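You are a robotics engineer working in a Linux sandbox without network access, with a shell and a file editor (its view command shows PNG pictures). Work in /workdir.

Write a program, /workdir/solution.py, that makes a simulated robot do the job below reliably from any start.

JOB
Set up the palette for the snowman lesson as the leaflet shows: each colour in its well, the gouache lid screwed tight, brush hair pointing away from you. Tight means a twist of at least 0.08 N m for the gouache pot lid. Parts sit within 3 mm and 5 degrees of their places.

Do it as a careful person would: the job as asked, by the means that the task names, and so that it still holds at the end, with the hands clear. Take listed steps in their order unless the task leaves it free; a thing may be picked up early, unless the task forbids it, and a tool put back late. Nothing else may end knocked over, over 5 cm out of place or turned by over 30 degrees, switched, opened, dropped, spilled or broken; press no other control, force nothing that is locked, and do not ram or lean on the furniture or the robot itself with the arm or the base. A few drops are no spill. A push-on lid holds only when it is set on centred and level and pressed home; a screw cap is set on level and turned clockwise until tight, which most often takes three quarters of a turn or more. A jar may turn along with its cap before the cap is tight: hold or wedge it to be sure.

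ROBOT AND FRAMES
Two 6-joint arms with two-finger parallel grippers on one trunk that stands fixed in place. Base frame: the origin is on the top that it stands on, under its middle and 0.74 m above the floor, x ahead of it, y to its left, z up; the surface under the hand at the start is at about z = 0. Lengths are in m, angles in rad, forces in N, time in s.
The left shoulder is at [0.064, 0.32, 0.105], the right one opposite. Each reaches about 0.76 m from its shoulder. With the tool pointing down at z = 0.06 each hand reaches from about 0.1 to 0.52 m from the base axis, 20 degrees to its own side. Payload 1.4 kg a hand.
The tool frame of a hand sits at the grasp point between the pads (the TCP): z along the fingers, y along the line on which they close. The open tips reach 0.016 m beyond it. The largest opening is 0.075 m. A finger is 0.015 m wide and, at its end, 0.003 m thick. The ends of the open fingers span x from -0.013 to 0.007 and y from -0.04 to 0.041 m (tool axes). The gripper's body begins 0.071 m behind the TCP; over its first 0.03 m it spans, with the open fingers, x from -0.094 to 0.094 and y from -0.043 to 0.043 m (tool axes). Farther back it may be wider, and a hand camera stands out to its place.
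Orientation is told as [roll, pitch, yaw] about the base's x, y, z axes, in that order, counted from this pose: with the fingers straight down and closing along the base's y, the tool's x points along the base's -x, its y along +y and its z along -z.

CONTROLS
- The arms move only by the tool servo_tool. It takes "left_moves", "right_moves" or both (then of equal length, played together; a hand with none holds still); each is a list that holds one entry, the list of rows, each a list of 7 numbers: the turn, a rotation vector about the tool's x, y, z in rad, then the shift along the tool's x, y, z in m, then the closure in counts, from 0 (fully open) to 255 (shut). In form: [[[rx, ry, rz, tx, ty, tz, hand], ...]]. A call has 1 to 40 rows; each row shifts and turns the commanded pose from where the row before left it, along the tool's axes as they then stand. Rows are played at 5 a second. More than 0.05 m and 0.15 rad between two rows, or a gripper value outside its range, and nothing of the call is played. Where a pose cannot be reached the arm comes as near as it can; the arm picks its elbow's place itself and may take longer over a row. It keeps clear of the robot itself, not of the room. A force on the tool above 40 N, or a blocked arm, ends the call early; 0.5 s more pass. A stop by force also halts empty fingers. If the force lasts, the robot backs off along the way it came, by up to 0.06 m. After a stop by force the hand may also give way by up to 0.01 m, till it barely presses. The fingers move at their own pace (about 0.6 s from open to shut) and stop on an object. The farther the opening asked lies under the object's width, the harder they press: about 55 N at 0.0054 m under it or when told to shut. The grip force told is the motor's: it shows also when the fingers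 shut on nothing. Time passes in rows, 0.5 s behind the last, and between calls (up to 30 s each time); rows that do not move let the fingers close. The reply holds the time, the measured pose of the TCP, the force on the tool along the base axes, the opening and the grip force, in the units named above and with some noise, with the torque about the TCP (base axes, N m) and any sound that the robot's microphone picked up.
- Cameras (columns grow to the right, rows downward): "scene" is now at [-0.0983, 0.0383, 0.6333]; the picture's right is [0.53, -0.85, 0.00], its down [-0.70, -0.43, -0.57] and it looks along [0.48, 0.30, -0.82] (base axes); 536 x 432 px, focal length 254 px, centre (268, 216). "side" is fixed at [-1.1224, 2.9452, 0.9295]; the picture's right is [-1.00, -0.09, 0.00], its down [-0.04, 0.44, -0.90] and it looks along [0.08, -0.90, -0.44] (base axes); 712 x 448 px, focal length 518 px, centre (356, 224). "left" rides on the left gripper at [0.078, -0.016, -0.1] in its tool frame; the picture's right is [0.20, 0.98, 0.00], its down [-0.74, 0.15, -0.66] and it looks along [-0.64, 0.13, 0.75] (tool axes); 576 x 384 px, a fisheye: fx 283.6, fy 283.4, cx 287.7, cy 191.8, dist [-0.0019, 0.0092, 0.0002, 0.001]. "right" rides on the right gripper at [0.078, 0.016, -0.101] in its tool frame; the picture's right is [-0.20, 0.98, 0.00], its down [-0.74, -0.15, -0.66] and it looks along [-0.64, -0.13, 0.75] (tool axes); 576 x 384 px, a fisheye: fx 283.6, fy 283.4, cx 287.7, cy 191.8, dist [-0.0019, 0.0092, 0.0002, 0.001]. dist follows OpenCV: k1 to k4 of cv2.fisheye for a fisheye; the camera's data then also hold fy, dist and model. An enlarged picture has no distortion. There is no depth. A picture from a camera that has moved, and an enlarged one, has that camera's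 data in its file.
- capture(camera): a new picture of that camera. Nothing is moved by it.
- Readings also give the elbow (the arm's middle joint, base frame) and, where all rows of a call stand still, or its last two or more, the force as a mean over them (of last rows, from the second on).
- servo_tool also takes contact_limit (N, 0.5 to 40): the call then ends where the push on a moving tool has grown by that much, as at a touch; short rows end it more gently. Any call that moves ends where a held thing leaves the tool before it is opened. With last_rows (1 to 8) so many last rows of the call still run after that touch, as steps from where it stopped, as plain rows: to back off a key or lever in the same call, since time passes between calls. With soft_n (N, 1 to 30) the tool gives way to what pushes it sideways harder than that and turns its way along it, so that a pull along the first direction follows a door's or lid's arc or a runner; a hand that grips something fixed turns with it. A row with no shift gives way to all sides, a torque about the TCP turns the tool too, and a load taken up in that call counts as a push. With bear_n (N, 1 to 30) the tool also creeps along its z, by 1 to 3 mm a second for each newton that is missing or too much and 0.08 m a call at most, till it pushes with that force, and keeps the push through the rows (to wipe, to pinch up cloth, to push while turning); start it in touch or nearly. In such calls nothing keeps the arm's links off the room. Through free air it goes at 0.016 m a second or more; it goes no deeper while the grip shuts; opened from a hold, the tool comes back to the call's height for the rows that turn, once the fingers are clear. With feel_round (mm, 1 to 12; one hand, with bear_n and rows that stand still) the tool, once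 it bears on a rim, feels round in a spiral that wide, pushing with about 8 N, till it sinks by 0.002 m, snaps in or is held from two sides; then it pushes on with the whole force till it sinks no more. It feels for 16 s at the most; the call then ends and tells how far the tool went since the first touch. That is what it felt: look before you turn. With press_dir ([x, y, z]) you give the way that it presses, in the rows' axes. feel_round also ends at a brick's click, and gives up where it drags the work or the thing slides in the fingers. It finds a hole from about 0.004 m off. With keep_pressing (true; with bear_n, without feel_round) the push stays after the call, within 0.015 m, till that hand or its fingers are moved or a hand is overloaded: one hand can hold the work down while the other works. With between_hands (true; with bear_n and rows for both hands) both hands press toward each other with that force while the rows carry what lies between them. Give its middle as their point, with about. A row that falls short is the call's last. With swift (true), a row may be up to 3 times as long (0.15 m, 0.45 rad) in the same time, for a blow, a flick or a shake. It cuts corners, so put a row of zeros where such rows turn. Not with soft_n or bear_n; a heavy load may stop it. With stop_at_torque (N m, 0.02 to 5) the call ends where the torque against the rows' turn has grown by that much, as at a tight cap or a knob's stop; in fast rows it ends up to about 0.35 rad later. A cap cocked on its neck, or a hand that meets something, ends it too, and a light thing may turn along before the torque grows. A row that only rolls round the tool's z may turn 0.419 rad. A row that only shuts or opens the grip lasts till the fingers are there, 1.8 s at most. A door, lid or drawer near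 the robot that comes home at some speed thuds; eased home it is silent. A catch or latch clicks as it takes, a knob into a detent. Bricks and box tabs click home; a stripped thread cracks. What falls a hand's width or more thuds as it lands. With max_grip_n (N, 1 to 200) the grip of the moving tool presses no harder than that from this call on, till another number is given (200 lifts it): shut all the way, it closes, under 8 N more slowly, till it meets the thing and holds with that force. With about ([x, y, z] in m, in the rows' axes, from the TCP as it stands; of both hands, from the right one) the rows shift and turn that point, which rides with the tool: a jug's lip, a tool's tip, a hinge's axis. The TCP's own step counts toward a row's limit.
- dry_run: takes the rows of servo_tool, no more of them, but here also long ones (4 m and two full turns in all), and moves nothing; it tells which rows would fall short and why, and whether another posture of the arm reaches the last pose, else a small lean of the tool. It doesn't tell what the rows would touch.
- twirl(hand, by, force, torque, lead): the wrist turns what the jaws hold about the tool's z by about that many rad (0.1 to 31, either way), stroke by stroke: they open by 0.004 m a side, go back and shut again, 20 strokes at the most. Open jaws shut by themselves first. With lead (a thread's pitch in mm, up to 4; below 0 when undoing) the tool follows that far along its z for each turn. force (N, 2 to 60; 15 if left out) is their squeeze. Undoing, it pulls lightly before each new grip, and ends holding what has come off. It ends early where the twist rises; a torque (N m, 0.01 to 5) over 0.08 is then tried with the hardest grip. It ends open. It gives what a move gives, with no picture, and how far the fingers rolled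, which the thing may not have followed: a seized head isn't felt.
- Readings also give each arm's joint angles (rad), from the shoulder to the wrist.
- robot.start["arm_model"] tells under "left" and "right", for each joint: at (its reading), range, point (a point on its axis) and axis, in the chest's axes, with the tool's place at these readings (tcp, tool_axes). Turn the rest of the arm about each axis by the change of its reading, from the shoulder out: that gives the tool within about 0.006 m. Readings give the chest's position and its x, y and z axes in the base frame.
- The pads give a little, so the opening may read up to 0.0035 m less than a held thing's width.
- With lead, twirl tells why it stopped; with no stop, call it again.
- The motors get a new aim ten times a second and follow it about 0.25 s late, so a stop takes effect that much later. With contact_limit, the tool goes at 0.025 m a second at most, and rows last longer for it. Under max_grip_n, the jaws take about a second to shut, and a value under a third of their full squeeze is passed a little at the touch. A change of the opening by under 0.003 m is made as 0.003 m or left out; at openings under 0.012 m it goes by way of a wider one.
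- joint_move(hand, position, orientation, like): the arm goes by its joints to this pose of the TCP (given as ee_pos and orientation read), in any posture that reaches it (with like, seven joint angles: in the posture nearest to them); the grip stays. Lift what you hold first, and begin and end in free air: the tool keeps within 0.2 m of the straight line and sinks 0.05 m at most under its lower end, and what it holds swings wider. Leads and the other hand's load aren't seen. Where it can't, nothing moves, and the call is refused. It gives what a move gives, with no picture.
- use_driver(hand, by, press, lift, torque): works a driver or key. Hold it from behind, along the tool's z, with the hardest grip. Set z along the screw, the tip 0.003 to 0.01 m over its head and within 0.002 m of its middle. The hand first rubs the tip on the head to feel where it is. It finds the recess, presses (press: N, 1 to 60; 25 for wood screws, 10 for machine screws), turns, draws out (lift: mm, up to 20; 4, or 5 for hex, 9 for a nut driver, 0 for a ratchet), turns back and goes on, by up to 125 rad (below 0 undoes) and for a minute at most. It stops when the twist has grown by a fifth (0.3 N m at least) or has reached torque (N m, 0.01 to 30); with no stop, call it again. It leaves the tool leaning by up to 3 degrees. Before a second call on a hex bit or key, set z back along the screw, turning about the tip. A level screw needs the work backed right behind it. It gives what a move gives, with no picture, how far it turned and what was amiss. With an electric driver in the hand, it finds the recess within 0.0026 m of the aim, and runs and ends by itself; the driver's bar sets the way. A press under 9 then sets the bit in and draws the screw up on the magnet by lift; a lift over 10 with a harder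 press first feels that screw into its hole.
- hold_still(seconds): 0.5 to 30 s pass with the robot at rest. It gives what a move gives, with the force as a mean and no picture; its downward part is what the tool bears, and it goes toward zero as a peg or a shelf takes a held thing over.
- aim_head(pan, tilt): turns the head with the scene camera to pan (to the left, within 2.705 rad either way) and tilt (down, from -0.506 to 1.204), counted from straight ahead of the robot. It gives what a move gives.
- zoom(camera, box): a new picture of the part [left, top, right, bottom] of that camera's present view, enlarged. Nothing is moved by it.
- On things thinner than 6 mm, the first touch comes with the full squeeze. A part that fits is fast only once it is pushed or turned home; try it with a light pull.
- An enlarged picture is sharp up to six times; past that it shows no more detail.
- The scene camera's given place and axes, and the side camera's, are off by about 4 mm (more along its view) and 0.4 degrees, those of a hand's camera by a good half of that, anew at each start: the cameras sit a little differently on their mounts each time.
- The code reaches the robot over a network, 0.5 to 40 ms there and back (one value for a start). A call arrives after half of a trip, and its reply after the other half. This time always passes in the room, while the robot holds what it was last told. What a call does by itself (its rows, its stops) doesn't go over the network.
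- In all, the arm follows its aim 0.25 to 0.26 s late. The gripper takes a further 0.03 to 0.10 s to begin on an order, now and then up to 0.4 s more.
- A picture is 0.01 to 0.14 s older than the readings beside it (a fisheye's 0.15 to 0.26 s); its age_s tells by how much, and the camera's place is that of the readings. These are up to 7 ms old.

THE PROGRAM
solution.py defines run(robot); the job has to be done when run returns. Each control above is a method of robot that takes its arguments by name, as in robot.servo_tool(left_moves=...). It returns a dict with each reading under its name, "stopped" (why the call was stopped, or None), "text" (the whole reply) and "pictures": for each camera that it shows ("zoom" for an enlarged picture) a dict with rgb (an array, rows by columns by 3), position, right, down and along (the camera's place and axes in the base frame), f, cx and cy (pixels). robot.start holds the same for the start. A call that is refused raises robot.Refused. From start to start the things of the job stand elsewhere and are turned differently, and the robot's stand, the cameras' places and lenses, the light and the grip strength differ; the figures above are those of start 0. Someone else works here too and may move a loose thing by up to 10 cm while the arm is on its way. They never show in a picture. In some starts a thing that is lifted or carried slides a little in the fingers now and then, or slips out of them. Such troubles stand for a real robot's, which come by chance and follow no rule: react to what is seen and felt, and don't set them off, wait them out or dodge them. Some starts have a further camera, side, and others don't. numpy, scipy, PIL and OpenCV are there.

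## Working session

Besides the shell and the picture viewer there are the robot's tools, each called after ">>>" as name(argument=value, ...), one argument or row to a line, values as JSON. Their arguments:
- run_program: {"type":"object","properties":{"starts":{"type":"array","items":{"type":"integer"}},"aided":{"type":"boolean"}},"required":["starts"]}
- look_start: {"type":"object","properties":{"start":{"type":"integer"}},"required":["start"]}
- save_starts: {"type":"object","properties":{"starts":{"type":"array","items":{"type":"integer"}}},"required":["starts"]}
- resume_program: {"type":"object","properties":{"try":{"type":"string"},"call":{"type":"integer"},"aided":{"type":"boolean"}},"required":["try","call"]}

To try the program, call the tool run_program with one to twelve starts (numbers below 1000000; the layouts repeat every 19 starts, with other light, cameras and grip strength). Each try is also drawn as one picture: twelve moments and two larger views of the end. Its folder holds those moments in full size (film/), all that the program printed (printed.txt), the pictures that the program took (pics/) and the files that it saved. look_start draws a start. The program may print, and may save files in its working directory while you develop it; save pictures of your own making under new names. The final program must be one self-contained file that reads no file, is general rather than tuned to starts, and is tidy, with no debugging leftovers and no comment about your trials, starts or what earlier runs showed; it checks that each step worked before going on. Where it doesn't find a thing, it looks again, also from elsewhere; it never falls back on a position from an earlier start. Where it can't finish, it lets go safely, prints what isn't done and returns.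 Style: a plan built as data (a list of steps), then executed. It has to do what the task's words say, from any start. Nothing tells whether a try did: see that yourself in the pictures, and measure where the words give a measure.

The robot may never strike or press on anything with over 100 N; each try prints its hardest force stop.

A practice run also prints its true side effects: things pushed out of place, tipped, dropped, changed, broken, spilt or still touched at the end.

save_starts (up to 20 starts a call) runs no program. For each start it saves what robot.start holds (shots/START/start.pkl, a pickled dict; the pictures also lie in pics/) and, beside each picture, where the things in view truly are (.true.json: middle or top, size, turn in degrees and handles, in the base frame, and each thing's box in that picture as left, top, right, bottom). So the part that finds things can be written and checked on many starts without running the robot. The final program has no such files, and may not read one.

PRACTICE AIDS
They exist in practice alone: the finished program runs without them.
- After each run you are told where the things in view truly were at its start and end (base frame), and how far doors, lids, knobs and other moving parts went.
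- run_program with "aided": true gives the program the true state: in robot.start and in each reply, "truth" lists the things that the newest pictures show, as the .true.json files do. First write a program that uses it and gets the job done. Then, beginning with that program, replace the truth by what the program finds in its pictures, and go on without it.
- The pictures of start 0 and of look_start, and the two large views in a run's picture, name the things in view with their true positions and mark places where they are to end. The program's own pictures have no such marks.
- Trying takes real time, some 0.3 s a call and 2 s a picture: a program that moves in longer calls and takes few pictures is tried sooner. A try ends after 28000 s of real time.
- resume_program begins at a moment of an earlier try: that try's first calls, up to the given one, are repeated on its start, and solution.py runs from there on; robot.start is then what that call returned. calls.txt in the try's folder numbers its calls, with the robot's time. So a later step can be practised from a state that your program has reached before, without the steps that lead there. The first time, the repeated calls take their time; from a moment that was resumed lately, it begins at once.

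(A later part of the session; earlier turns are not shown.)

>>> run_program(
  starts=[0],
)

```text
start 0: the program ran to its end; ended at 49 s after 49 calls; force stops 0; side effects: none; picture: runs/003_start0/film.png
truly, at the start (base frame, m): ochre paint pan middle [0.406, 0.588, 0.02], turned 161.0 degrees; orange paint pan middle [0.199, 0.37, 0.02], turned -99.0 degrees; lemon paint pan middle [0.487, 0.697, 0.02], turned 43.0 degrees; leaf green paint pan middle [0.279, 0.547, 0.02], turned -1.0 degrees; turquoise paint pan middle [0.478, 0.597, 0.02], turned 114.0 degrees; cobalt paint pan middle [0.343, 0.538, 0.02], turned 130.0 degrees; violet paint pan middle [0.044, 0.508, 0.011], turned 30.0 degrees; grey paint pan middle [0.331, 0.726, 0.02], turned 119.0 degrees; sienna paint pan middle [0.234, 0.66, 0.02], turned -24.0 degrees; red paint pan middle [0.414, 0.515, 0.02], turned 81.0 degrees; rose paint pan middle [0.099, 0.429, 0.011], turned 43.0 degrees; black paint pan middle [0.412, 0.715, 0.02], turned 166.0 degrees; mixing dish middle [0.3, 0.015, 0.02], turned 0.0 degrees; steel dipper middle [0.505, -0.045, 0.032], turned -94.0 degrees; square gouache pot middle [0.143, 0.434, 0.026], turned -79.0 degrees; teal wash brush middle [0.349, -0.075, 0.029], turned 0.0 degrees
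truly, at the end (base frame, m): ochre paint pan middle [0.406, 0.588, 0.02], turned 161.0 degrees; orange paint pan middle [0.199, 0.37, 0.02], turned -99.0 degrees; lemon paint pan middle [0.487, 0.697, 0.02], turned 43.0 degrees; leaf green paint pan middle [0.279, 0.547, 0.02], turned -1.0 degrees; turquoise paint pan middle [0.478, 0.597, 0.02], turned 114.0 degrees; cobalt paint pan middle [0.343, 0.538, 0.02], turned 130.0 degrees; violet paint pan middle [0.044, 0.508, 0.011], turned 30.0 degrees; grey paint pan middle [0.331, 0.726, 0.02], turned 119.0 degrees; sienna paint pan middle [0.234, 0.66, 0.02], turned -24.0 degrees; red paint pan middle [0.414, 0.515, 0.02], turned 81.0 degrees; rose paint pan middle [0.099, 0.429, 0.011], turned 43.0 degrees; black paint pan middle [0.412, 0.715, 0.02], turned 166.0 degrees; mixing dish middle [0.3, 0.015, 0.02], turned 0.0 degrees; steel dipper middle [0.505, -0.045, 0.032], turned -94.0 degrees; square gouache pot middle [0.143, 0.434, 0.026], turned -79.0 degrees; teal wash brush middle [0.349, -0.075, 0.029], turned 0.0 degrees
6 0.306 0.195] 0 rows 1 dt 0.51 clk 17.3 err [-75.5  97.  -21. ] [0.   0.   0.06] [0.7, 0.0, 0.6] None []
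left [0.356 0.306 0.194] 0 rows 1 dt 0.52 clk 18.0 err [-75.5  96.8 -20.7] [0.   0.   0.06] [0.0, 0.5, 0.1] None []
left [0.35 0.25 0.2 ] 0 rows 3 dt 0.82 clk 19.1 err [-74.   96.7 -22.6] [ 0.    0.   -0.11] [0.5, 0.1, -0.8] None []
cap 1.8182451725006104
left [0.35 0.25 0.12] 0 rows 4 dt 1.22 clk 20.5 err [-75.2  95.6 -23.7] [ 0.   -0.11  0.  ] [0.2, -0.4, 0.4] None []
cap 1.2923777103424072
left [0.35 0.35 0.08] 0 rows 5 dt 1.01 clk 22.0 err [-77.1  98.5 -21.5] [0.52 0.17 0.23] [-0.9, -0.8, 0.0] None []
cap 1.519477367401123
left [0.35 0.35 0.08] 1.57 rows 15 dt 2.76 clk 25.6 err [-75.8  98.2 -20.9] [ 0.11 -0.   -0.17] [0.3, 0.4, -0.3] None []
cap 1.4739432334899902
left [0.35 0.2  0.08] 1.57 rows 6 dt 1.40 clk 27.4 err [-74.5  99.  -21.7] [-0.17 -0.29 -0.06] [1.2, 0.4, 0.2] None []
cap 1.7255239486694336
left [0.35 0.2  0.15] 1.57 rows 4 dt 0.96 clk 28.7 err [-75.4  97.  -23.9] [-0.23 -0.11 -0.06] [-0.4, 0.6, -0.5] None []
cap 1.1989631652832031
left [0.35 0.2  0.15] -1.57 rows 28 dt 4.92 clk 34.9 err [-74.8  97.7 -22.1] [ 0.12 -0.4   0.46] [0.1, 0.2, 0.3] None []
cap 1.5342047214508057
left [0.3  0.15 0.08] -1.57 rows 5 dt 1.46 clk 36.5 err [-75.2  96.6 -23.4] [-0.17 -0.    0.17] [-0.3, 0.3, 0.3] None []
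cap 1.6370441913604736
left [0.3  0.1  0.08] 0 rows 15 dt 2.25 clk 40.0 err [-74.3  97.2 -22.5] [0.29 0.   0.11] [0.1, -0.1, -0.5] None []
cap 1.5192201137542725
left [ 0.35 -0.05  0.1 ] 0 rows 7 dt 2.05 clk 42.0 err [-74.6  97.4 -22.7] [-0.11 -0.29 -0.  ] [-2.3, 0.3, 0.1] None []
cap 1.3940420150756836
left [0.35 0.6  0.1 ] 0 rows 23 dt 3.70 clk 47.1 err [-77.9  97.2 -19.3] [ 0.75 -0.11  0.29] [-2.1, -2.5, -1.0] None []
cap 1.78865647315979
left [0.15 0.55 0.12] 0.8 rows 8 dt 1.49 clk 49.3 err [-75.2  96.6 -20.5] [ 0.28 -0.04 -0.06] [-0.3, 1.0, 1.0] None []
cap 1.2858190536499023
1.548245906829834 1.75 times; it has an f, cx and cy of its own
0.3711986541748047 {'stopped': None, 'text': 'left hand would fall short: row 1 (row 1: joint 4 at its end (1 is at the shoulder); short by 0.321 m and 0.0 rad; no clear posture reaches the last pose from here)', 'left hand would fall short': 'row 1 (row 1: joint 4 at its end (1 is at the shoulder); short by 0.321 m and 0.0 rad; no clear posture reaches the last pose from here)', 'pictures': {}}
0.1147003173828125 {'stopped': None, 'text': 'every row is in reach', 'every row is in reach': '', 'pictures': {}}
```

```bash
cd /workdir; ls runs; ls runs/003*; cat runs/003*/printed.txt
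```

```text
002_start0
003_start0
calls.txt
film
film.png
log.pkl
pics
printed.txt
solution.py
['NOTES.md', 'shots', 'solution.py', 'v', 'pics', 'start0', 'runs']
left [0.35 0.3  0.2 ] 0 rows 15 dt 2.68 clk 2.7 err [-74.5  96.7 -20.3] [ 0.   -0.17  0.  ] [-1.3, -0.3, -0.7] None []
clock: 2.7
left_ee_pos: [0.2755, 0.3967, 0.1797]
left_orientation: [0.0, -0.003, 0.0]
left_contact_force: [-1.3, -0.3, -0.7]
left_moment: [-0.01, -0.03, -0.02]
left_width: 0.075
left_gripper_force: 0.0
left_joint angles: [-0.358, 0.035, 0.0, 1.571, 1.532, 1.571, -0.358]
left_elbow: [0.0869, 0.3099, 0.369]
left hand out of reach, approached as far as the arm can: row 11 (row 11: joint 4 at its end (1 is at the shoulder); short by 0.009 m and 0.0 rad)
right_ee_pos: [0.3986, -0.2976, 0.1309]
right_orientation: [0.004, -0.003, -0.002]
right_contact_force: [-0.1, 0.3, 0.0]
right_moment: [0.01, 0.0, 0.0]
right_width: 0.075
right_gripper_force: 0.1
right_joint angles: [0.005, 0.433, 0.0, 1.272, 1.433, 1.567, 0.007]
right_elbow: [0.191, -0.299, 0.345]
left joints allow a turn about the tool's z of: [1.222, -2.094]
chest position: [0.0001, 0.0001, 0.1051]
chest axes: [[1.0, 0.0, 0.0], [0.0, 1.0, 0.0], [0.0, 0.0, 1.0]]
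head pan, tilt: [0.555, 0.963]
left [0.35 0.3  0.2 ] 0 rows 1 dt 0.49 clk 3.5 err [-74.3  96.8 -20.3] [ 0.11 -0.29 -0.11] [-1.2, -0.2, -0.7] None []
left [0.35 0.3  0.2 ] 0 rows 1 dt 0.52 clk 4.2 err [-74.3  96.8 -20.3] [ 0.11 -0.29 -0.11] [0.2, -0.7, -0.5] None []
left [0.35 0.3  0.2 ] 0 rows 1 dt 0.51 clk 4.9 err [-74.3  96.8 -20.2] [ 0.11 -0.29 -0.11] [-0.7, 0.2, -0.4] None []
left [0.351 0.3   0.2  ] 0 rows 1 dt 0.49 clk 5.6 err [-74.6  96.6 -20.7] [-0.   -0.17 -0.11] [-1.1, 0.0, -0.9] None []
left [0.352 0.3   0.2  ] 0 rows 1 dt 1.25 clk 6.4 err [-75.1  96.6 -21.3] [-0.   -0.06 -0.11] [-0.6, 0.8, 0.2] None []
left [0.353 0.3   0.2  ] 0 rows 1 dt 0.84 clk 7.1 err [-75.7  96.9 -21.4] [-0.   -0.06 -0.11] [-0.4, 0.7, -0.4] None []
left [0.354 0.3   0.2  ] 0 rows 1 dt 0.71 clk 7.8 err [-75.8  96.7 -21.5] [-0.   -0.06 -0.11] [-1.4, 0.0, -0.7] None []
left [0.355 0.3   0.2  ] 0 rows 1 dt 0.55 clk 8.5 err [-75.7  96.5 -21. ] [ 0.   -0.06  0.  ] [-0.7, -0.7, -2.0] None []
left [0.356 0.3   0.2  ] 0 rows 1 dt 0.53 clk 9.3 err [-75.3  96.7 -21. ] [ 0.   -0.17  0.  ] [-0.2, -0.2, -0.4] None []
left [0.356 0.301 0.2  ] 0 rows 1 dt 0.52 clk 10.0 err [-75.6  96.5 -20.8] [ 0.11 -0.17  0.11] [0.6, 0.1, -0.3] None []
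left [0.356 0.302 0.2  ] 0 rows 1 dt 0.49 clk 10.7 err [-75.4  96.2 -21. ] [ 0.   -0.06  0.11] [-0.6, -0.2, -0.4] None []
left [0.356 0.303 0.2  ] 0 rows 1 dt 0.88 clk 11.4 err [-75.1  96.  -21.3] [ 0.   -0.06  0.11] [-0.9, -0.3, -1.0] None []
left [0.356 0.304 0.2  ] 0 rows 1 dt 0.48 clk 12.2 err [-75.2  95.7 -21.4] [ 0.   -0.11  0.17] [-1.0, -1.8, -0.6] None []
left [0.356 0.305 0.2  ] 0 rows 1 dt 0.63 clk 12.9 err [-75.3  95.9 -21.7] [0.   0.   0.17] [-1.7, -0.6, -0.1] None []
left [0.356 0.306 0.2  ] 0 rows 1 dt 0.75 clk 13.6 err [-75.7  96.3 -21.7] [0.   0.   0.17] [-1.1, -0.6, -1.1] None []
left [0.356 0.306 0.199] 0 rows 1 dt 0.70 clk 14.4 err [-75.4  97.  -21.3] [ 0.11 -0.11  0.17] [0.9, -0.3, 0.5] None []
left [0.356 0.306 0.198] 0 rows 1 dt 0.67 clk 15.1 err [-76.1  96.2 -21.4] [-0.    0.11  0.06] [0.1, -0.3, 0.6] None []
left [0.356 0.306 0.197] 0 rows 1 dt 0.52 clk 15.8 err [-75.6  96.2 -21.4] [0.   0.   0.06] [0.6, -0.7, 0.8] None []
left [0.356 0.306 0.196] 0 rows 1 dt 0.89 clk 16.5 err [-75.4  96.1 -21.2] [0.   0.   0.06] [0.5, -0.3, 0.5] None []
left [0.356 0.306 0.195] 0 rows 1 dt 0.51 clk 17.3 err [-75.5  97.  -21. ] [0.   0.   0.06] [0.7, 0.0, 0.6] None []
left [0.356 0.306 0.194] 0 rows 1 dt 0.52 clk 18.0 err [-75.5  96.8 -20.7] [0.   0.   0.06] [0.0, 0.5, 0.1] None []
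left [0.35 0.25 0.2 ] 0 rows 3 dt 0.82 clk 19.1 err [-74.   96.7 -22.6] [ 0.    0.   -0.11] [0.5, 0.1, -0.8] None []
cap 1.8182451725006104
left [0.35 0.25 0.12] 0 rows 4 dt 1.22 clk 20.5 err [-75.2  95.6 -23.7] [ 0.   -0.11  0.  ] [0.2, -0.4, 0.4] None []
cap 1.2923777103424072
left [0.35 0.35 0.08] 0 rows 5 dt 1.01 clk 22.0 err [-77.1  98.5 -21.5] [0.52 0.17 0.23] [-0.9, -0.8, 0.0] None []
cap 1.519477367401123
left [0.35 0.35 0.08] 1.57 rows 15 dt 2.76 clk 25.6 err [-75.8  98.2 -20.9] [ 0.11 -0.   -0.17] [0.3, 0.4, -0.3] None []
cap 1.4739432334899902
left [0.35 0.2  0.08] 1.57 rows 6 dt 1.40 clk 27.4 err [-74.5  99.  -21.7] [-0.17 -0.29 -0.06] [1.2, 0.4, 0.2] None []
cap 1.7255239486694336
left [0.35 0.2  0.15] 1.57 rows 4 dt 0.96 clk 28.7 err [-75.4  97.  -23.9] [-0.23 -0.11 -0.06] [-0.4, 0.6, -0.5] None []
cap 1.1989631652832031
left [0.35 0.2  0.15] -1.57 rows 28 dt 4.92 clk 34.9 err [-74.8  97.7 -22.1] [ 0.12 -0.4   0.46] [0.1, 0.2, 0.3] None []
cap 1.5342047214508057
left [0.3  0.15 0.08] -1.57 rows 5 dt 1.46 clk 36.5 err [-75.2  96.6 -23.4] [-0.17 -0.    0.17] [-0.3, 0.3, 0.3] None []
cap 1.6370441913604736
left [0.3  0.1  0.08] 0 rows 15 dt 2.25 clk 40.0 err [-74.3  97.2 -22.5] [0.29 0.   0.11] [0.1, -0.1, -0.5] None []
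cap 1.5192201137542725
left [ 0.35 -0.05  0.1 ] 0 rows 7 dt 2.05 clk 42.0 err [-74.6  97.4 -22.7] [-0.11 -0.29 -0.  ] [-2.3, 0.3, 0.1] None []
cap 1.3940420150756836
left [0.35 0.6  0.1 ] 0 rows 23 dt 3.70 clk 47.1 err [-77.9  97.2 -19.3] [ 0.75 -0.11  0.29] [-2.1, -2.5, -1.0] None []
cap 1.78865647315979
left [0.15 0.55 0.12] 0.8 rows 8 dt 1.49 clk 49.3 err [-75.2  96.6 -20.5] [ 0.28 -0.04 -0.06] [-0.3, 1.0, 1.0] None []
cap 1.2858190536499023
1.548245906829834 1.75 times; it has an f, cx and cy of its own
0.3711986541748047 {'stopped': None, 'text': 'left hand would fall short: row 1 (row 1: joint 4 at its end (1 is at the shoulder); short by 0.321 m and 0.0 rad; no clear posture reaches the last pose from here)', 'left hand would fall short': 'row 1 (row 1: joint 4 at its end (1 is at the shoulder); short by 0.321 m and 0.0 rad; no clear posture reaches the last pose from here)', 'pictures': {}}
0.1147003173828125 {'stopped': None, 'text': 'every row is in reach', 'every row is in reach': '', 'pictures': {}}
```

```bash
cd /workdir; cat > mont.py <<'E'
import cv2,numpy as np,sys,glob
def montage(ims,out,cols=3,w=None,labels=None):
    ims=[cv2.imread(i) if isinstance(i,str) else i for i in ims]
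    h0,w0=ims[0].shape[:2]
    if w: h0=int(h0*w/w0); w0=w
    o=[]
    for k,i in enumerate(ims):
        if i.ndim==2: i=cv2.cvtColor(i,cv2.COLOR_GRAY2BGR)
        s=min(w0/i.shape[1],h0/i.shape[0])
        i=cv2.resize(i,None,fx=s,fy=s,interpolation=cv2.INTER_AREA if s<1 else cv2.INTER_CUBIC)[:h0,:w0]
        c=np.zeros((h0,w0,3),np.uint8); c[:i.shape[0],:i.shape[1]]=i
        if labels: cv2.putText(c,str(labels[k]),(4,16),0,0.55,(0,0,0),3); cv2.putText(c,str(labels[k]),(4,16),0,0.55,(0,255,255),1)
        o.append(c)
    while len(o)%cols: o.append(o[0]*0)
    cv2.imwrite(out,np.vstack([np.hstack(o[i:i+cols]) for i in range(0,len(o),cols)]))
if __name__=='__main__':
    fs=sys.argv[4:]
    montage(fs,sys.argv[1],int(sys.argv[2]),int(sys.argv[3]) or None,[f.split('/')[-1][:-4] for f in fs])
E
python3 mont.py v/a.png 3 0 $(ls runs/003*/pics/0[2-4]*_left.png runs/003*/pics/*zoom.png | sed -n '1,10p;12,13p')
```

```text
(no output)
```

View /workdir/v/a.png

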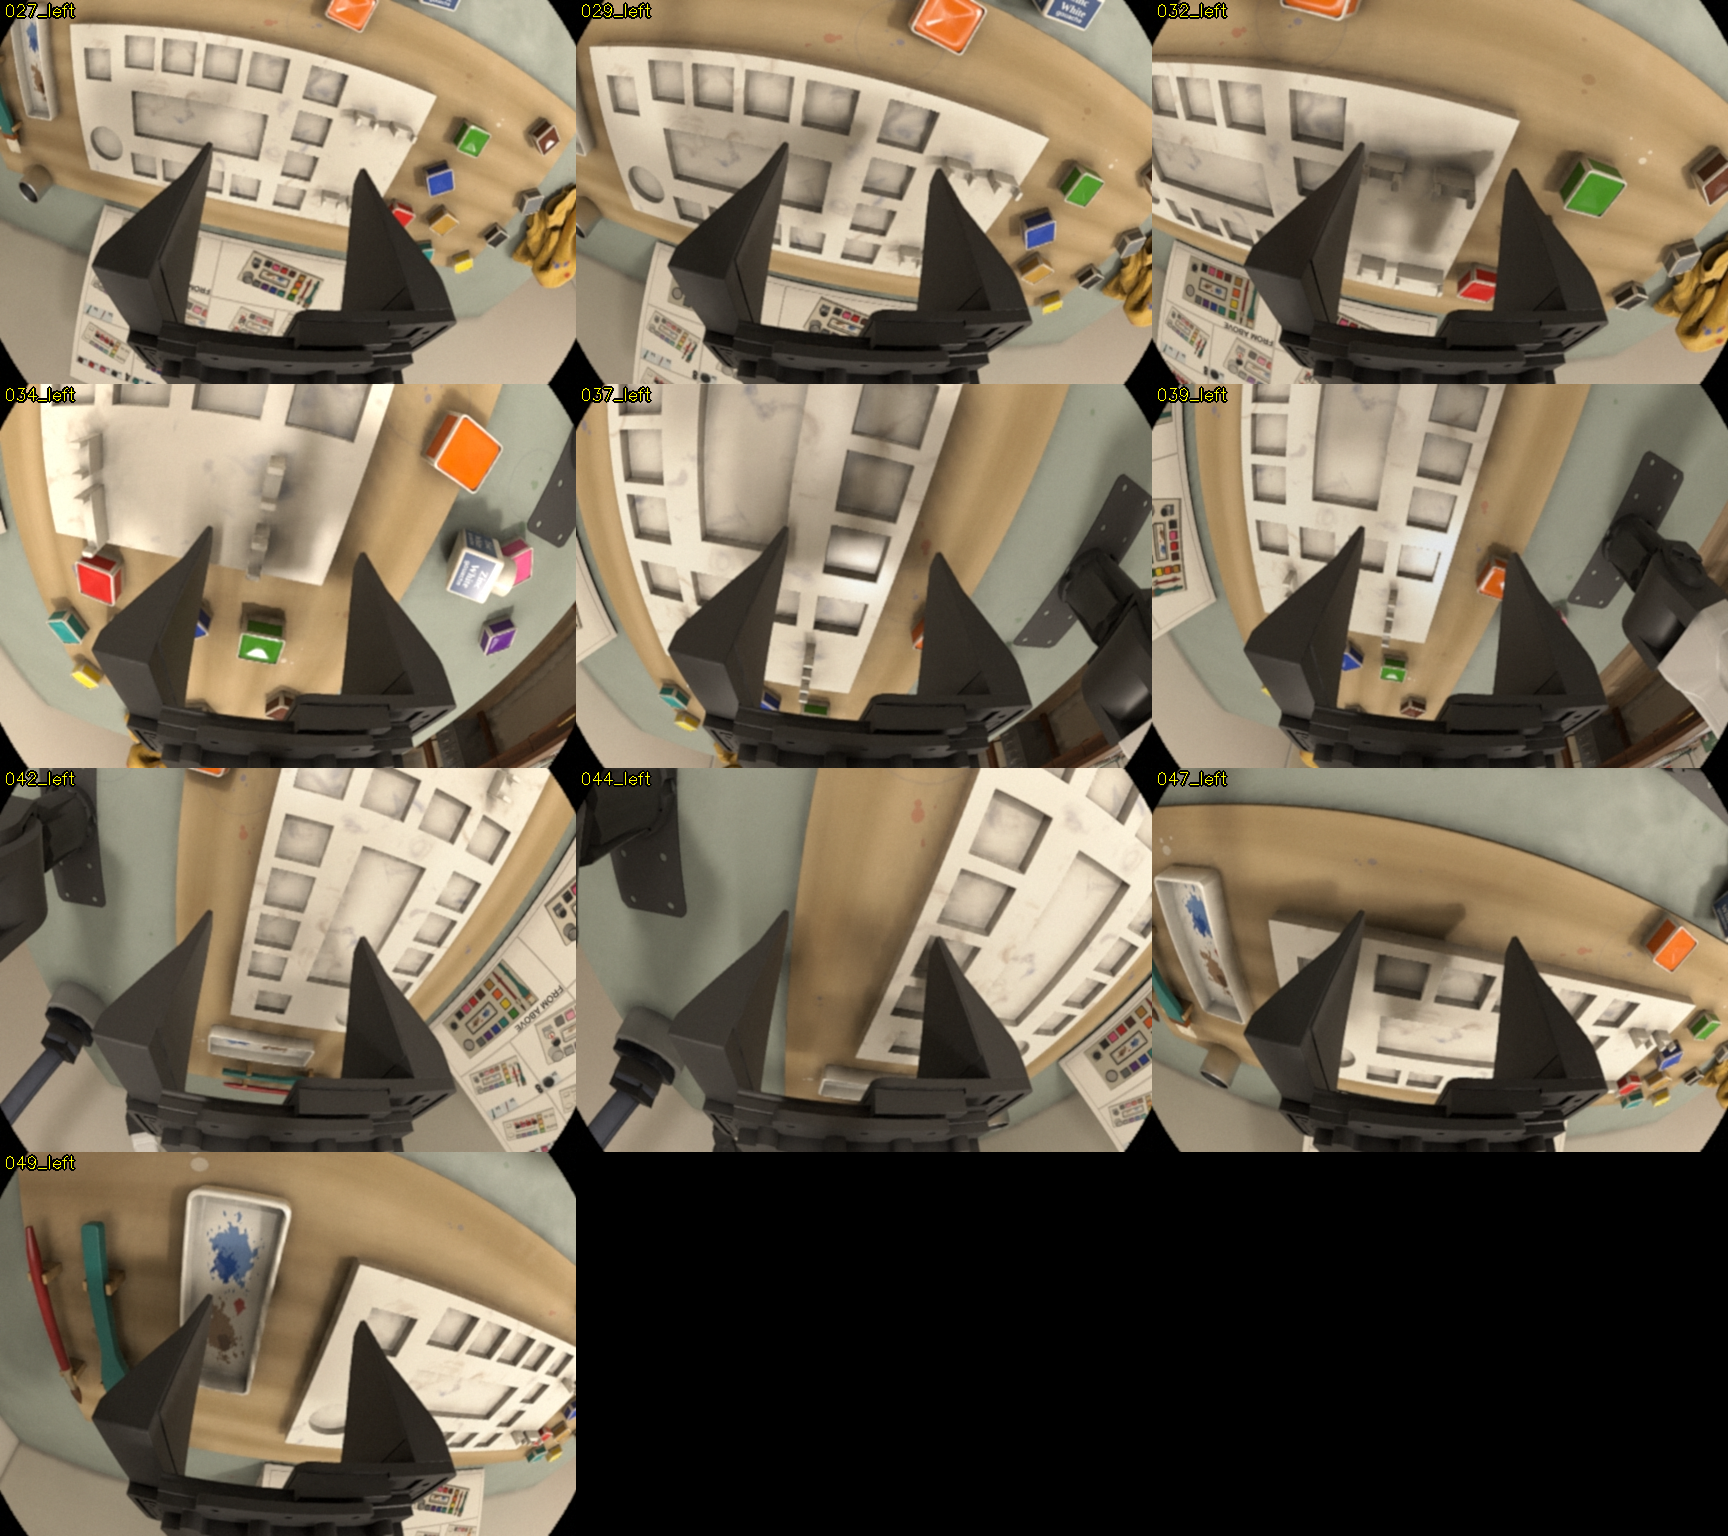

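```bash
cd /workdir; cat > lib.py <<'E'
import numpy as np, cv2, pickle, time
from scipy.spatial.transform import Rotation as Rot
DOWN=np.diag([-1.,1,-1])
def rot(v): return cv2.Rodrigues(np.asarray(v,float))[0]
def rotvec(R): return Rot.from_matrix(R).as_rotvec()
def pose(p=(0,0,0),R=np.eye(3)):
    T=np.eye(4);T[:3,:3]=R;T[:3,3]=p;return T
inv=np.linalg.inv
def apply(T,P): return np.asarray(P)@T[:3,:3].T+T[:3,3]
def wrap(a): return (a+np.pi)%(2*np.pi)-np.pi
def down(p,yaw=0,lean=0,roll=0):
    return pose(p,rot([0,0,yaw])@rot([0,-lean,0])@rot([roll,0,0])@DOWN)
def read_pose(r,h): return pose(r[h+'_ee_pos'],Rot.from_euler('xyz',r[h+'_orientation']).as_matrix()@DOWN)
J=[0,1,3,4,5,6]
class Kin:
    def __init__(s,start,side):
        m=start['arm_model'][side]; C=pose(start['chest position'],np.array(start['chest axes']).T)
        s.at=np.array(m['at'])[J]; s.lim=np.array(m['range'])[J]
        s.pt=apply(C,np.array(m['point'])[J]); s.ax=np.array(m['axis'])[J]@C[:3,:3].T
        s.ax/=np.linalg.norm(s.ax,axis=1)[:,None]
        u,_,vt=np.linalg.svd(np.array(m['tool_axes']).T)
        s.T0=C@pose(m['tcp'],u@vt)
        s.base=s.pt[0,:2]
        s.az0=np.arctan2(-s.ax[1,0],s.ax[1,1])
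        e=np.array([np.cos(s.az0),np.sin(s.az0),0])
        W=s.pt[5]+s.ax[5]*((s.pt[4]-s.pt[5])@s.ax[5])
        pl=[complex(p[2],(p[:2]-s.base)@e[:2]) for p in (*s.pt[1:4],W)]
        s.sh=pl[0]; s.links=np.diff(pl)
        s.wrist=apply(inv(s.T0),W); s.sg=np.sign(s.ax[0,2])
        s.s6=np.sign(s.ax[5]@s.T0[:3,2])
        s.w0=s.wr(s.T0[:3,:3],s.az0)
    def wr(s,R,az):
        L=rot([0,0,-az])@R; z=L[:,2]
        pitch=np.arctan2(z[0],z[2]); a5=np.array([np.cos(pitch),0,-np.sin(pitch)])
        return pitch,np.arcsin(z[1]),np.arctan2(-a5@L[:,1],a5@L[:,0])
    def fk(s,q):
        T=np.eye(4)
        for p,a,d in zip(s.pt,s.ax,np.asarray(q)-s.at):
            R=rot(a*d); T=T@pose(p-R@p,R)
        return T@s.T0
    def ik(s,T,margin=0.02):
        W=apply(T,s.wrist); d=W[:2]-s.base; az=np.arctan2(d[1],d[0])
        pitch,side,roll=s.wr(T[:3,:3],az)
        t=complex(W[2],np.hypot(*d))-abs(s.links[2])*np.exp(1j*pitch)-s.sh
        a,b=np.abs(s.links[:2]); c=(abs(t)**2-a*a-b*b)/(2*a*b)
        if abs(c)>1: return None
        bend=np.arccos(c); up=np.angle(t)-np.arctan2(b*np.sin(bend),a+b*c)
        ang=wrap(np.array([up,up+bend,pitch])-np.array([np.angle(s.links[0]),np.angle(s.links[1]),s.w0[0]]))
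        e=np.array([np.cos(s.az0),np.sin(s.az0),0])
        q=s.at+np.array([s.sg*(az-s.az0),ang[0],ang[1]-ang[0],ang[2]-ang[1],(side-s.w0[1])*np.sign(s.ax[4]@e),s.s6*(roll-s.w0[2])])
        mid=s.lim.mean(1); q=mid+wrap(q-mid)
        if margin is not None and ((q<s.lim[:,0]+margin)|(q>s.lim[:,1]-margin)).any(): return None
        return q
class Dev:
    def __init__(s,robot):
        s.robot=robot; s.log=[('start',{},dict(robot.start))]; s.last=robot.start
        s.kin={h:Kin(robot.start,h) for h in('left','right')}
        s.cmd={h:read_pose(robot.start,h) for h in s.kin}; s.grip={h:0 for h in s.kin}
    def call(s,n,**k):
        r=getattr(s.robot,n)(**k); s.log.append((n,k,dict(r)))
        if 'left_ee_pos' in r: s.last=r
        return r
    def save(s): pickle.dump(s.log,open('log.pkl','wb'))
    def play(s,h,Ts,still=0,**kw):
        rows=[];T=s.cmd[h]
        for U in Ts:
            d=inv(T)@U; rows.append([*map(float,rotvec(d[:3,:3])),*map(float,d[:3,3]),s.grip[h]]);T=U
        rows+=[[0]*6+[s.grip[h]]]*still
        for i in range(0,len(rows),40):
            r=s.call('servo_tool',**{h+'_moves':[rows[i:i+40]]},**kw)
            if r['stopped'] or 'out of reach' in r['text']:
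                print('STOP',r['stopped'],[l for l in r['text'].split('\n') if 'reach' in l]); s.cmd[h]=read_pose(r,h); return r
        s.cmd[h]=T
        return r
    def joints(s,h,q,**kw):
        k=s.kin[h]; q0=k.ik(s.cmd[h],None); q=np.array(q)
        for n in range(1,200):
            Ts=[s.cmd[h]]+[k.fk(q0+(q-q0)*i/n) for i in range(1,n+1)]
            ds=[inv(a)@b for a,b in zip(Ts,Ts[1:])]
            if all(np.linalg.norm(d[:3,3])<0.045 and np.linalg.norm(rotvec(d[:3,:3]))<0.14 for d in ds): break
        return s.play(h,Ts[1:],**kw)
    def go(s,h,T,**kw):
        q=s.kin[h].ik(T)
        if q is None: print('NO IK',T[:3,3],s.kin[h].ik(T,None)); return None
        return s.joints(h,q,**kw)
    def line(s,h,T,step=0.03,**kw):
        A=s.cmd[h]; w=rotvec(A[:3,:3].T@T[:3,:3]); d=T[:3,3]-A[:3,3]
        n=int(max(1,np.ceil(np.linalg.norm(d)/step),np.ceil(np.linalg.norm(w)/0.12)))
        return s.play(h,[pose(A[:3,3]+d*i/n,A[:3,:3]@rot(w*i/n)) for i in range(1,n+1)],**kw)
class Cam:
    def __init__(s,p):
        s.rgb=p['rgb']; s.f=np.array([p['f'],p.get('fy',p['f'])]); s.c=np.array([p['cx'],p['cy']])
        s.dist=np.array(p['dist']) if p.get('model')=='fisheye' else None
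        u,_,vt=np.linalg.svd(np.array([p['right'],p['down'],p['along']]).T); s.T=pose(p['position'],u@vt)
    def px(s,X):
        X=np.asarray(X,float)
        if s.dist is None: return X[...,:2]/X[...,2:]*s.f+s.c
        r=np.hypot(X[...,0],X[...,1])+1e-12; t=np.arctan2(r,X[...,2]); t2=t*t; k=s.dist
        return X[...,:2]*(t*(1+t2*(k[0]+t2*(k[1]+t2*(k[2]+t2*k[3]))))/r)[...,None]*s.f+s.c
    def project(s,P): return s.px(apply(inv(s.T),P))
    def rays(s,uv):
        m=(np.asarray(uv,float)-s.c)/s.f
        if s.dist is not None:
            d=np.hypot(m[...,0],m[...,1])+1e-12; t=d.copy(); k=s.dist
            for _ in range(8):
                t2=t*t; t=d/(1+t2*(k[0]+t2*(k[1]+t2*(k[2]+t2*k[3]))))
            X=np.concatenate([m*(np.sin(t)/d)[...,None],np.cos(t)[...,None]],-1)
        else: X=np.concatenate([m,np.ones_like(m[...,:1])],-1)
        return X@s.T[:3,:3].T
    def hit(s,uv,z):
        d=s.rays(uv); return s.T[:3,3]+d*((z-s.T[2,3])/d[...,2])[...,None]
    def ortho(s,x0,x1,y0,y1,z,res):
        X,Y=np.meshgrid(np.arange(x1,x0,-res),np.arange(y1,y0,-res),indexing='ij')
        uv=s.project(np.stack([X,Y,X*0+z],-1)).astype(np.float32)
        return cv2.remap(s.rgb,uv[...,0],uv[...,1],cv2.INTER_LINEAR)
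E
python3 - <<'E'
from lib import *
for s in (0,5):
  st=pickle.load(open(f'shots/{s}/start.pkl','rb'))
  for h in('left','right'):
    k=Kin(st,h); print(h,k.base,k.sh,np.abs(k.links),k.wrist)
    err=[]
    for i in range(300):
        q=np.array([np.random.uniform(-2,2),np.random.uniform(0,1.2),np.random.uniform(.6,1.8),np.random.uniform(0,1.5),np.random.uniform(1,2),np.random.uniform(-2,2)])
        q2=k.ik(k.fk(q),None); err.append(np.abs(q2-q) if q2 is not None else q*0+9)
    print(np.percentile(err,90,axis=0))
log=pickle.load(open('runs/003_start0/log.pkl','rb'))
st=pickle.load(open(f'shots/0/start.pkl','rb'));k=Kin(st,'left')
for n,a,r in log[-20:]:
    if n=='servo_tool':
        T=read_pose(r,'left');q=np.array(r['left_joint angles'])[J]; print(np.round((k.fk(q)-T)[:3,3]*1e3,1),np.round(k.ik(T,None)-q,3))
    if n=='capture': print(list(r))
for s in range(19):
  st=pickle.load(open(f'shots/{s}/start.pkl','rb')); print(s,st['chest position'],list(st['pictures']),st['pictures']['scene']['f'],st['pictures']['left']['f'],st['pictures']['left']['rgb'].shape,np.round((inv(read_pose(st,'left'))@Cam(st['pictures']['left']).T)[:3,3],4))
E
```

```text
left [0.0601 0.3001] (0.1051+0.02002419568201606j) [0.26406094 0.25220684 0.07399276] [-4.39877390e-02  7.57431699e-05 -1.66291039e-01]
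[8.34118450e-05 4.01220820e-04 8.16147299e-04 4.15578372e-04
 7.80391117e-05 8.22099822e-05]
right [ 0.0601 -0.2999] (0.1051+0.020000249998437525j) [0.26407023 0.25220951 0.07405519] [-4.40116662e-02 -2.31031668e-06 -1.66275959e-01]
[5.66886243e-06 5.19103215e-04 1.08237432e-03 5.72670304e-04
 6.95917421e-06 8.61705979e-06]
left [0.0601 0.2999] (0.1051+0.020000233098872985j) [0.26402792 0.25216449 0.07407148] [-4.39647660e-02 -6.83493713e-05 -1.66243216e-01]
[0.00012723 0.00019477 0.00041198 0.00022792 0.00010939 0.00011209]
right [ 0.0601 -0.3001] (0.1051+0.020000227498981733j) [0.26397237 0.25232887 0.07396311] [-4.40377097e-02 -2.56856796e-05 -1.66259659e-01]
[7.69380813e-05 3.28906936e-04 7.30010454e-04 4.11268254e-04
 6.59582454e-05 6.79987178e-05]
['stopped', 'text', 'taken', 'pictures']
[ 0.  -0.1  0.1] [-0.001 -0.001  0.001 -0.001 -0.    -0.001]
['stopped', 'text', 'taken', 'pictures']
[ 0.5 -0.2  0.3] [-0.002 -0.     0.001  0.    -0.001 -0.002]
['stopped', 'text', 'taken', 'pictures']
[-0.1 -0.1 -0.4] [-0.    -0.001 -0.001 -0.     0.     0.001]
['stopped', 'text', 'taken', 'pictures']
[ 0.1 -0.1 -0. ] [ 0.001 -0.     0.    -0.     0.001  0.001]
['stopped', 'text', 'taken', 'pictures']
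[ 0.1  0.1 -0.3] [-0.    -0.002 -0.     0.    -0.001 -0.   ]
['stopped', 'text', 'taken', 'pictures']
[-0.   0.5 -0.4] [ 0.    -0.001 -0.001 -0.001 -0.001  0.   ]
['stopped', 'text', 'taken', 'pictures']
[-0.1  0.1  0.3] [ 0.    -0.003  0.007 -0.005  0.    -0.001]
['stopped', 'text', 'taken', 'pictures']
[ 0.5  0.1 -0. ] [-0.002  0.    -0.     0.001 -0.    -0.002]
['stopped', 'text', 'taken', 'pictures']
0 [0.0001, 0.0001, 0.1051] ['scene', 'right', 'left', 'side'] 253.8 283.6 (384, 576, 3) [ 0.0777 -0.0157 -0.1011]
1 [0.0001, 0.0, 0.1051] ['scene', 'right', 'left', 'side'] 207.6 283.6 (384, 576, 3) [ 0.079  -0.0155 -0.1014]
2 [-0.0001, -0.0, 0.105] ['scene', 'right', 'left', 'side'] 211.6 283.6 (384, 576, 3) [ 0.0774 -0.0165 -0.1017]
3 [-0.0002, 0.0001, 0.1052] ['scene', 'right', 'left', 'side'] 211.1 283.6 (384, 576, 3) [ 0.0775 -0.016  -0.1013]
4 [-0.0, 0.0, 0.105] ['scene', 'right', 'left', 'side'] 215.5 283.6 (384, 576, 3) [ 0.0777 -0.0154 -0.1017]
5 [0.0001, -0.0001, 0.1051] ['scene', 'right', 'left', 'side'] 265.9 283.6 (384, 576, 3) [ 0.0789 -0.0165 -0.1014]
6 [-0.0, -0.0001, 0.105] ['scene', 'right', 'left', 'side'] 204.4 283.6 (384, 576, 3) [ 0.0782 -0.0169 -0.1012]
7 [0.0001, -0.0, 0.1049] ['scene', 'right', 'left', 'side'] 276.4 283.6 (384, 576, 3) [ 0.0775 -0.0157 -0.1016]
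8 [0.0, 0.0, 0.105] ['scene', 'right', 'left', 'side'] 212.6 283.6 (384, 576, 3) [ 0.079  -0.0164 -0.1015]
9 [-0.0, 0.0, 0.1051] ['scene', 'right', 'left', 'side'] 206.0 283.6 (384, 576, 3) [ 0.0773 -0.0159 -0.1014]
10 [-0.0, 0.0002, 0.1049] ['scene', 'right', 'left', 'side'] 275.4 283.6 (384, 576, 3) [ 0.078  -0.0167 -0.101 ]
11 [0.0001, 0.0001, 0.1052] ['scene', 'right', 'left', 'side'] 201.6 283.6 (384, 576, 3) [ 0.0778 -0.0152 -0.1013]
12 [0.0001, -0.0001, 0.1051] ['scene', 'right', 'left', 'side'] 214.1 283.6 (384, 576, 3) [ 0.0773 -0.0163 -0.1017]
13 [-0.0002, -0.0, 0.105] ['scene', 'right', 'left', 'side'] 205.2 283.6 (384, 576, 3) [ 0.0777 -0.0166 -0.1014]
14 [-0.0001, -0.0002, 0.105] ['scene', 'right', 'left', 'side'] 224.0 283.6 (384, 576, 3) [ 0.0772 -0.0165 -0.101 ]
15 [0.0001, 0.0002, 0.105] ['scene', 'right', 'left', 'side'] 238.8 283.6 (384, 576, 3) [ 0.0774 -0.0166 -0.1012]
16 [0.0, -0.0001, 0.105] ['scene', 'right', 'left', 'side'] 217.9 283.6 (384, 576, 3) [ 0.0777 -0.016  -0.1011]
17 [-0.0, -0.0002, 0.1048] ['scene', 'right', 'left', 'side'] 257.3 283.6 (384, 576, 3) [ 0.0784 -0.0171 -0.1014]
18 [-0.0001, -0.0001, 0.105] ['scene', 'right', 'left', 'side'] 201.5 283.6 (384, 576, 3) [ 0.0785 -0.0156 -0.1016]
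```

```bash
cd /workdir; python3 - <<'E'
from lib import *
from mont import montage
ims=[]
for s,off in((13,-0.6),(4,0)):
    st=pickle.load(open(f'shots/{s}/start.pkl','rb'));c=Cam(st['pictures']['scene'])
    o=c.ortho(-0.3,0.9,-0.8+off,1.2+off,0,0.0015)[:,:,::-1].copy()
    for x in np.arange(-0.3,0.9,0.1):
        v=int((0.9-x)/0.0015); cv2.line(o,(0,v),(25,v),(0,0,255)); cv2.putText(o,'%.1f'%x,(28,v+4),0,0.4,(0,255,255))
    for y in np.arange(-0.8,1.2,0.1):
        u=int((1.2-y)/0.0015); cv2.line(o,(u,0),(u,25),(0,0,255)); cv2.putText(o,'%.1f'%y,(u-10,38),0,0.4,(0,255,255))
    for x in np.arange(-0.3,0.9,0.1):
        for y in np.arange(-0.8,1.2,0.1): cv2.circle(o,(int((1.2-y)/0.0015),int((0.9-x)/0.0015)),1,(0,0,255))
    ims.append(o)
montage(ims,'v/a.png',1)
E
```

```text
(no output)
```

View /workdir/v/a.png

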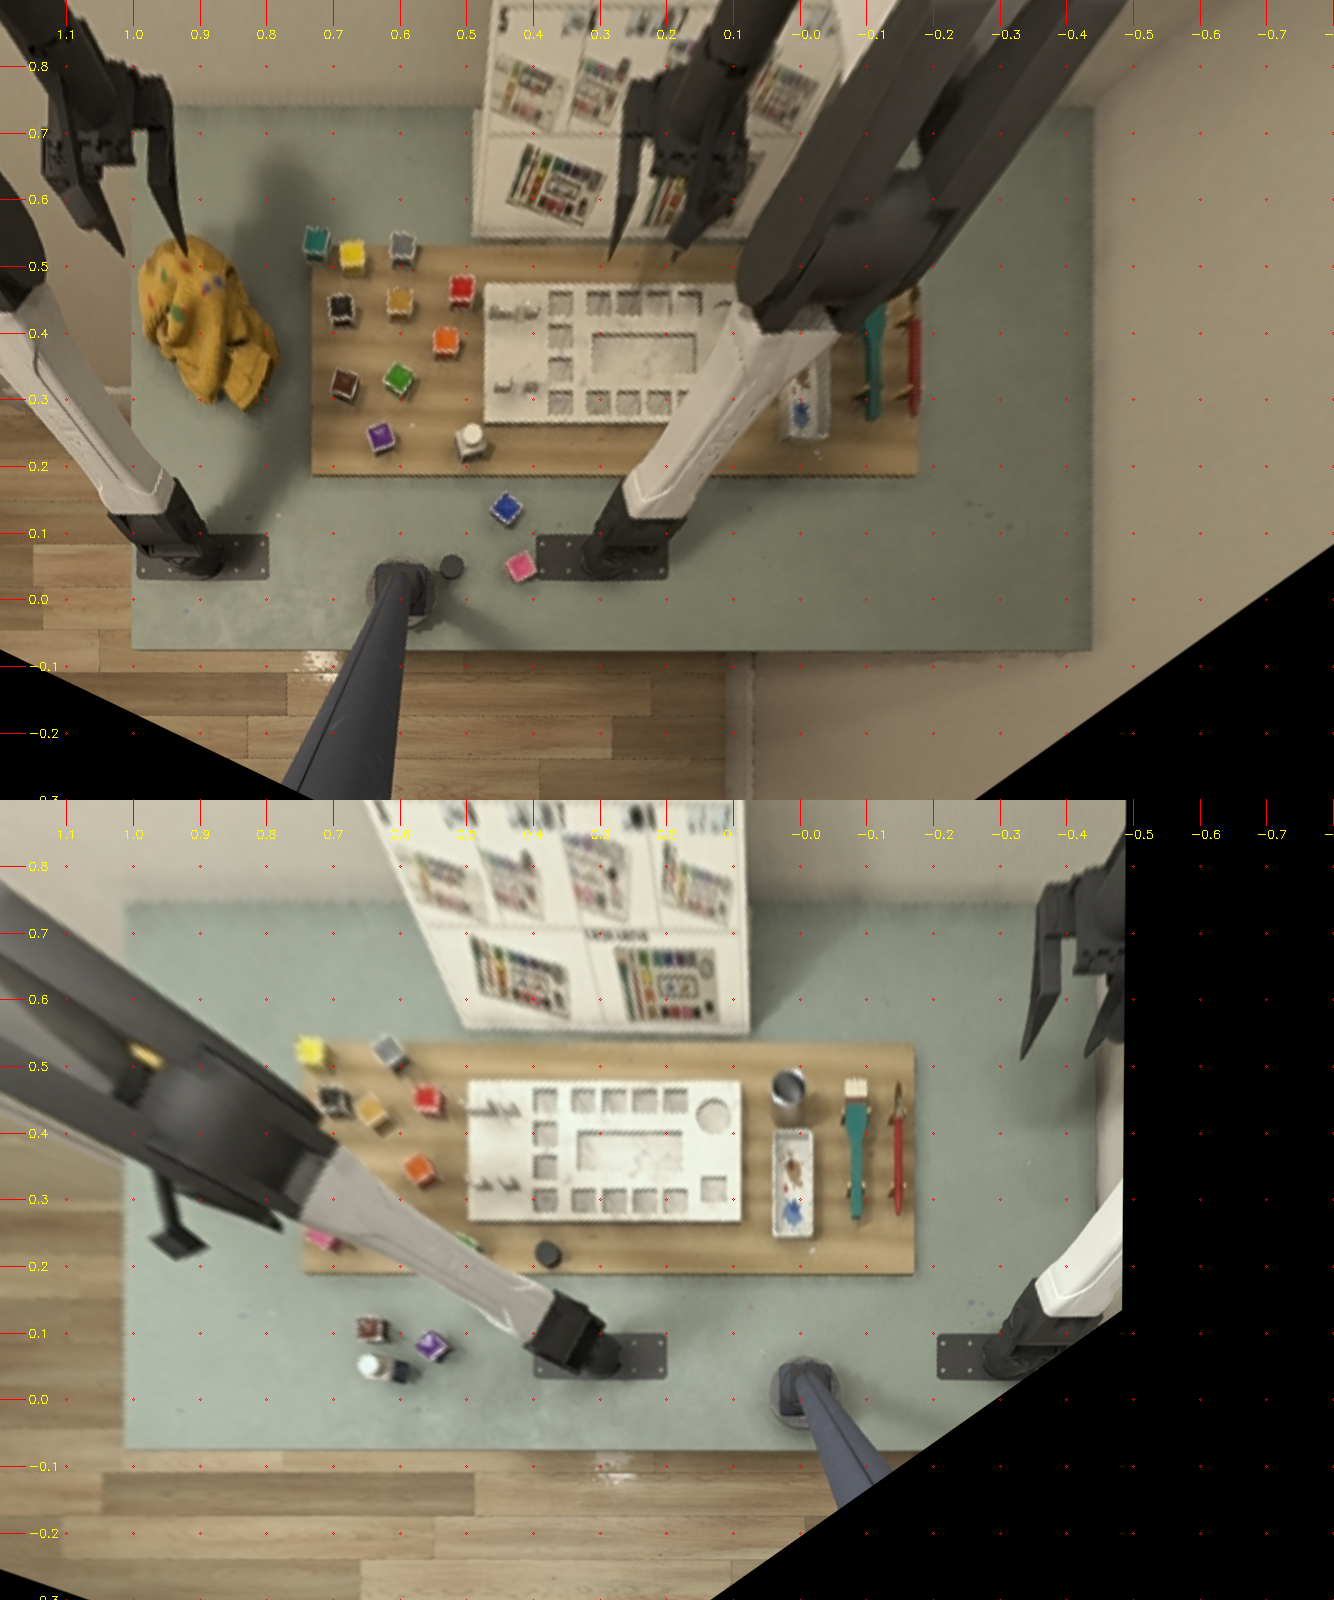

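```bash
cd /workdir; python3 - <<'E'
import json,glob,numpy as np,cv2,pickle
TR={}
im=np.full((700,1100,3),255,np.uint8)
f=lambda x,y:(int((0.9-y)*1000),int((0.6-x)*1000))
for s in range(19):
    th={}
    for fn in glob.glob(f'/workdir/shots/{s}/pics/*.true.json'):
        for t in json.load(open(fn))['things']: th[t['name']]=t
    TR[s]=th
    off=th['teal wash brush']['centre'][1]+0.075
    print(s,round(off,2),len(th),end=' | ')
    for n,t in th.items():
        x,y,_=t['centre']; cv2.circle(im,f(x,y-off),4,(0,0,255) if 'pot' in n else (0,0,0) if t['tilt']==0 else (255,0,0),-1)
        d=[np.hypot(x-0.06,y-b) for b in(0.3,-0.3)]
        if min(d)<0.17 or np.hypot(x,y)<0.15: print(n.split()[0],(x,y),np.round(d,2),end='; ')
    c=[t['centre'][:2] for n,t in th.items() if 'pan' in n or 'pot' in n]; D=np.linalg.norm(np.array(c)[:,None]-np.array(c),axis=2)+np.eye(len(c)); print('mind %.3f'%D.min())
cv2.rectangle(im,f(0.18,-0.17),f(0.52,0.73),(0,128,255));cv2.rectangle(im,f(0.25,0.08),f(0.455,0.47),(0,128,0))
cv2.imwrite('v/a.png',im); pickle.dump(TR,open('truth.pkl','wb'))
E
cat > solution.py <<'E'
import sys; sys.path.insert(0,'/workdir')
from lib import *
def run(robot):
    d=Dev(robot)
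    off=[t for t in robot.start['truth']['things'] if 'brush' in t['name']] if isinstance(robot.start['truth'],dict) else [t for t in robot.start['truth'] if 'brush' in t['name']]
    off=off[0]['centre'][1]+0.075
    def polar(h,az,r,z):
        k=d.kin[h]; return down([k.base[0]+r*np.cos(az),k.base[1]+r*np.sin(az),z],az,lean=0.3)
    def azim(h):
        v=d.cmd[h][:2,3]-d.kin[h].base; return np.arctan2(v[1],v[0])
    d.go('left',polar('left',azim('left'),0.28,0.17)); d.go('left',polar('left',2.5,0.28,0.17))
    if off<-0.3:
        d.go('right',polar('right',0,0.28,0.17)); d.go('right',polar('right',-2.5,0.28,0.17))
    def view(c,r):
        c=np.array(c)+[0,off,0]
        v=c-[-0.09,0,0.63]
        d.call('aim_head',pan=float(np.arctan2(v[1],v[0])),tilt=float(min(1.2,np.arctan2(-v[2],np.hypot(v[0],v[1])))))
        cam=Cam(d.call('capture',camera='scene')['pictures']['scene']) if not hasattr(d,'f') else None
        return cam
    v=np.array([0.3,0.33+off,0])-[-0.09,0,0.63]
    d.call('aim_head',pan=float(np.arctan2(v[1],v[0])),tilt=1.1)
    cam=Cam(d.call('capture',camera='scene')['pictures']['scene'])
    for (x0,x1,y0,y1,z) in [(0.27,0.58,0.46,0.8,0.02),(-0.02,0.3,0.52,0.8,0.02),(-0.02,0.3,0.28,0.56,0.02),(0.24,0.47,0.06,0.49,0.02),(0.2,0.55,-0.18,0.09,0.02),(0.56,0.62,0.1,0.3,0.06)]:
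        uv=cam.project([[x,y+off,z] for x in(x0,x1) for y in(y0,y1)])
        box=[*np.maximum(uv.min(0),0),*np.minimum(uv.max(0),[535,431])]
        try:
            r=d.call('zoom',camera='scene',box=[int(b) for b in box]); print(box,r['text'])
        except robot.Refused as e: print(e)
    d.save()
E
```

```text
0 0.0 16 | orange (0.199, 0.37) [0.16 0.68]; rose (0.099, 0.429) [0.13 0.73]; square (0.143, 0.434) [0.16 0.74]; mind 0.044
1 0.0 16 | orange (0.028, 0.416) [0.12 0.72]; mind 0.059
2 -0.4 16 | orange (0.122, 0.015) [0.29 0.32]; square (0.081, 0.109) [0.19 0.41]; mind 0.049
3 -0.4 16 | violet (0.092, 0.018) [0.28 0.32]; square (0.163, 0.244) [0.12 0.55]; mind 0.060
4 0.0 16 | cobalt (0.103, 0.404) [0.11 0.71]; mind 0.060
5 -0.5 16 | orange (0.1, -0.013) [0.32 0.29]; square (0.029, 0.133) [0.17 0.43]; mind 0.065
6 0.0 16 | orange (0.123, 0.404) [0.12 0.71]; leaf (0.058, 0.438) [0.14 0.74]; rose (0.211, 0.337) [0.16 0.65]; mind 0.055
7 -0.1 16 | orange (0.182, 0.233) [0.14 0.55]; cobalt (0.145, 0.384) [0.12 0.69]; rose (0.17, 0.324) [0.11 0.63]; mind 0.060
8 -0.4 16 | cobalt (0.165, 0.284) [0.11 0.59]; violet (0.071, 0.147) [0.15 0.45]; rose (0.116, 0.013) [0.29 0.32]; mind 0.056
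9 -0.1 16 | cobalt (0.129, 0.41) [0.13 0.71]; violet (0.172, 0.274) [0.11 0.58]; rose (0.185, 0.348) [0.13 0.66]; mind 0.057
10 -0.5 16 | orange (0.122, -0.059) [0.36 0.25]; rose (0.103, 0.041) [0.26 0.34]; square (0.053, -0.095) [0.4  0.21]; mind 0.071
11 -0.4 16 | orange (0.05, 0.077) [0.22 0.38]; cobalt (0.161, 0.282) [0.1  0.59]; mind 0.065
12 -0.5 16 | orange (0.085, -0.072) [0.37 0.23]; cobalt (0.115, 0.006) [0.3  0.31]; sienna (0.045, 0.107) [0.19 0.41]; mind 0.063
13 -0.6 16 | cobalt (0.126, -0.152) [0.46 0.16]; rose (0.042, -0.174) [0.47 0.13]; mind 0.055
14 -0.4 16 | rose (0.107, 0.082) [0.22 0.38]; square (0.044, 0.175) [0.13 0.48]; mind 0.067
15 -0.35 16 | leaf (0.162, 0.297) [0.1  0.61]; cobalt (0.137, 0.163) [0.16 0.47]; rose (0.168, 0.238) [0.12 0.55]; square (0.085, 0.081) [0.22 0.38]; mind 0.059
16 -0.5 16 | orange (0.111, -0.033) [0.34 0.27]; violet (0.167, -0.186) [0.5  0.16]; mind 0.061
17 -0.4 16 | square (0.124, 0.027) [0.28 0.33]; mind 0.063
18 -0.5 16 | leaf (0.091, -0.039) [0.34 0.26]; mind 0.054
```

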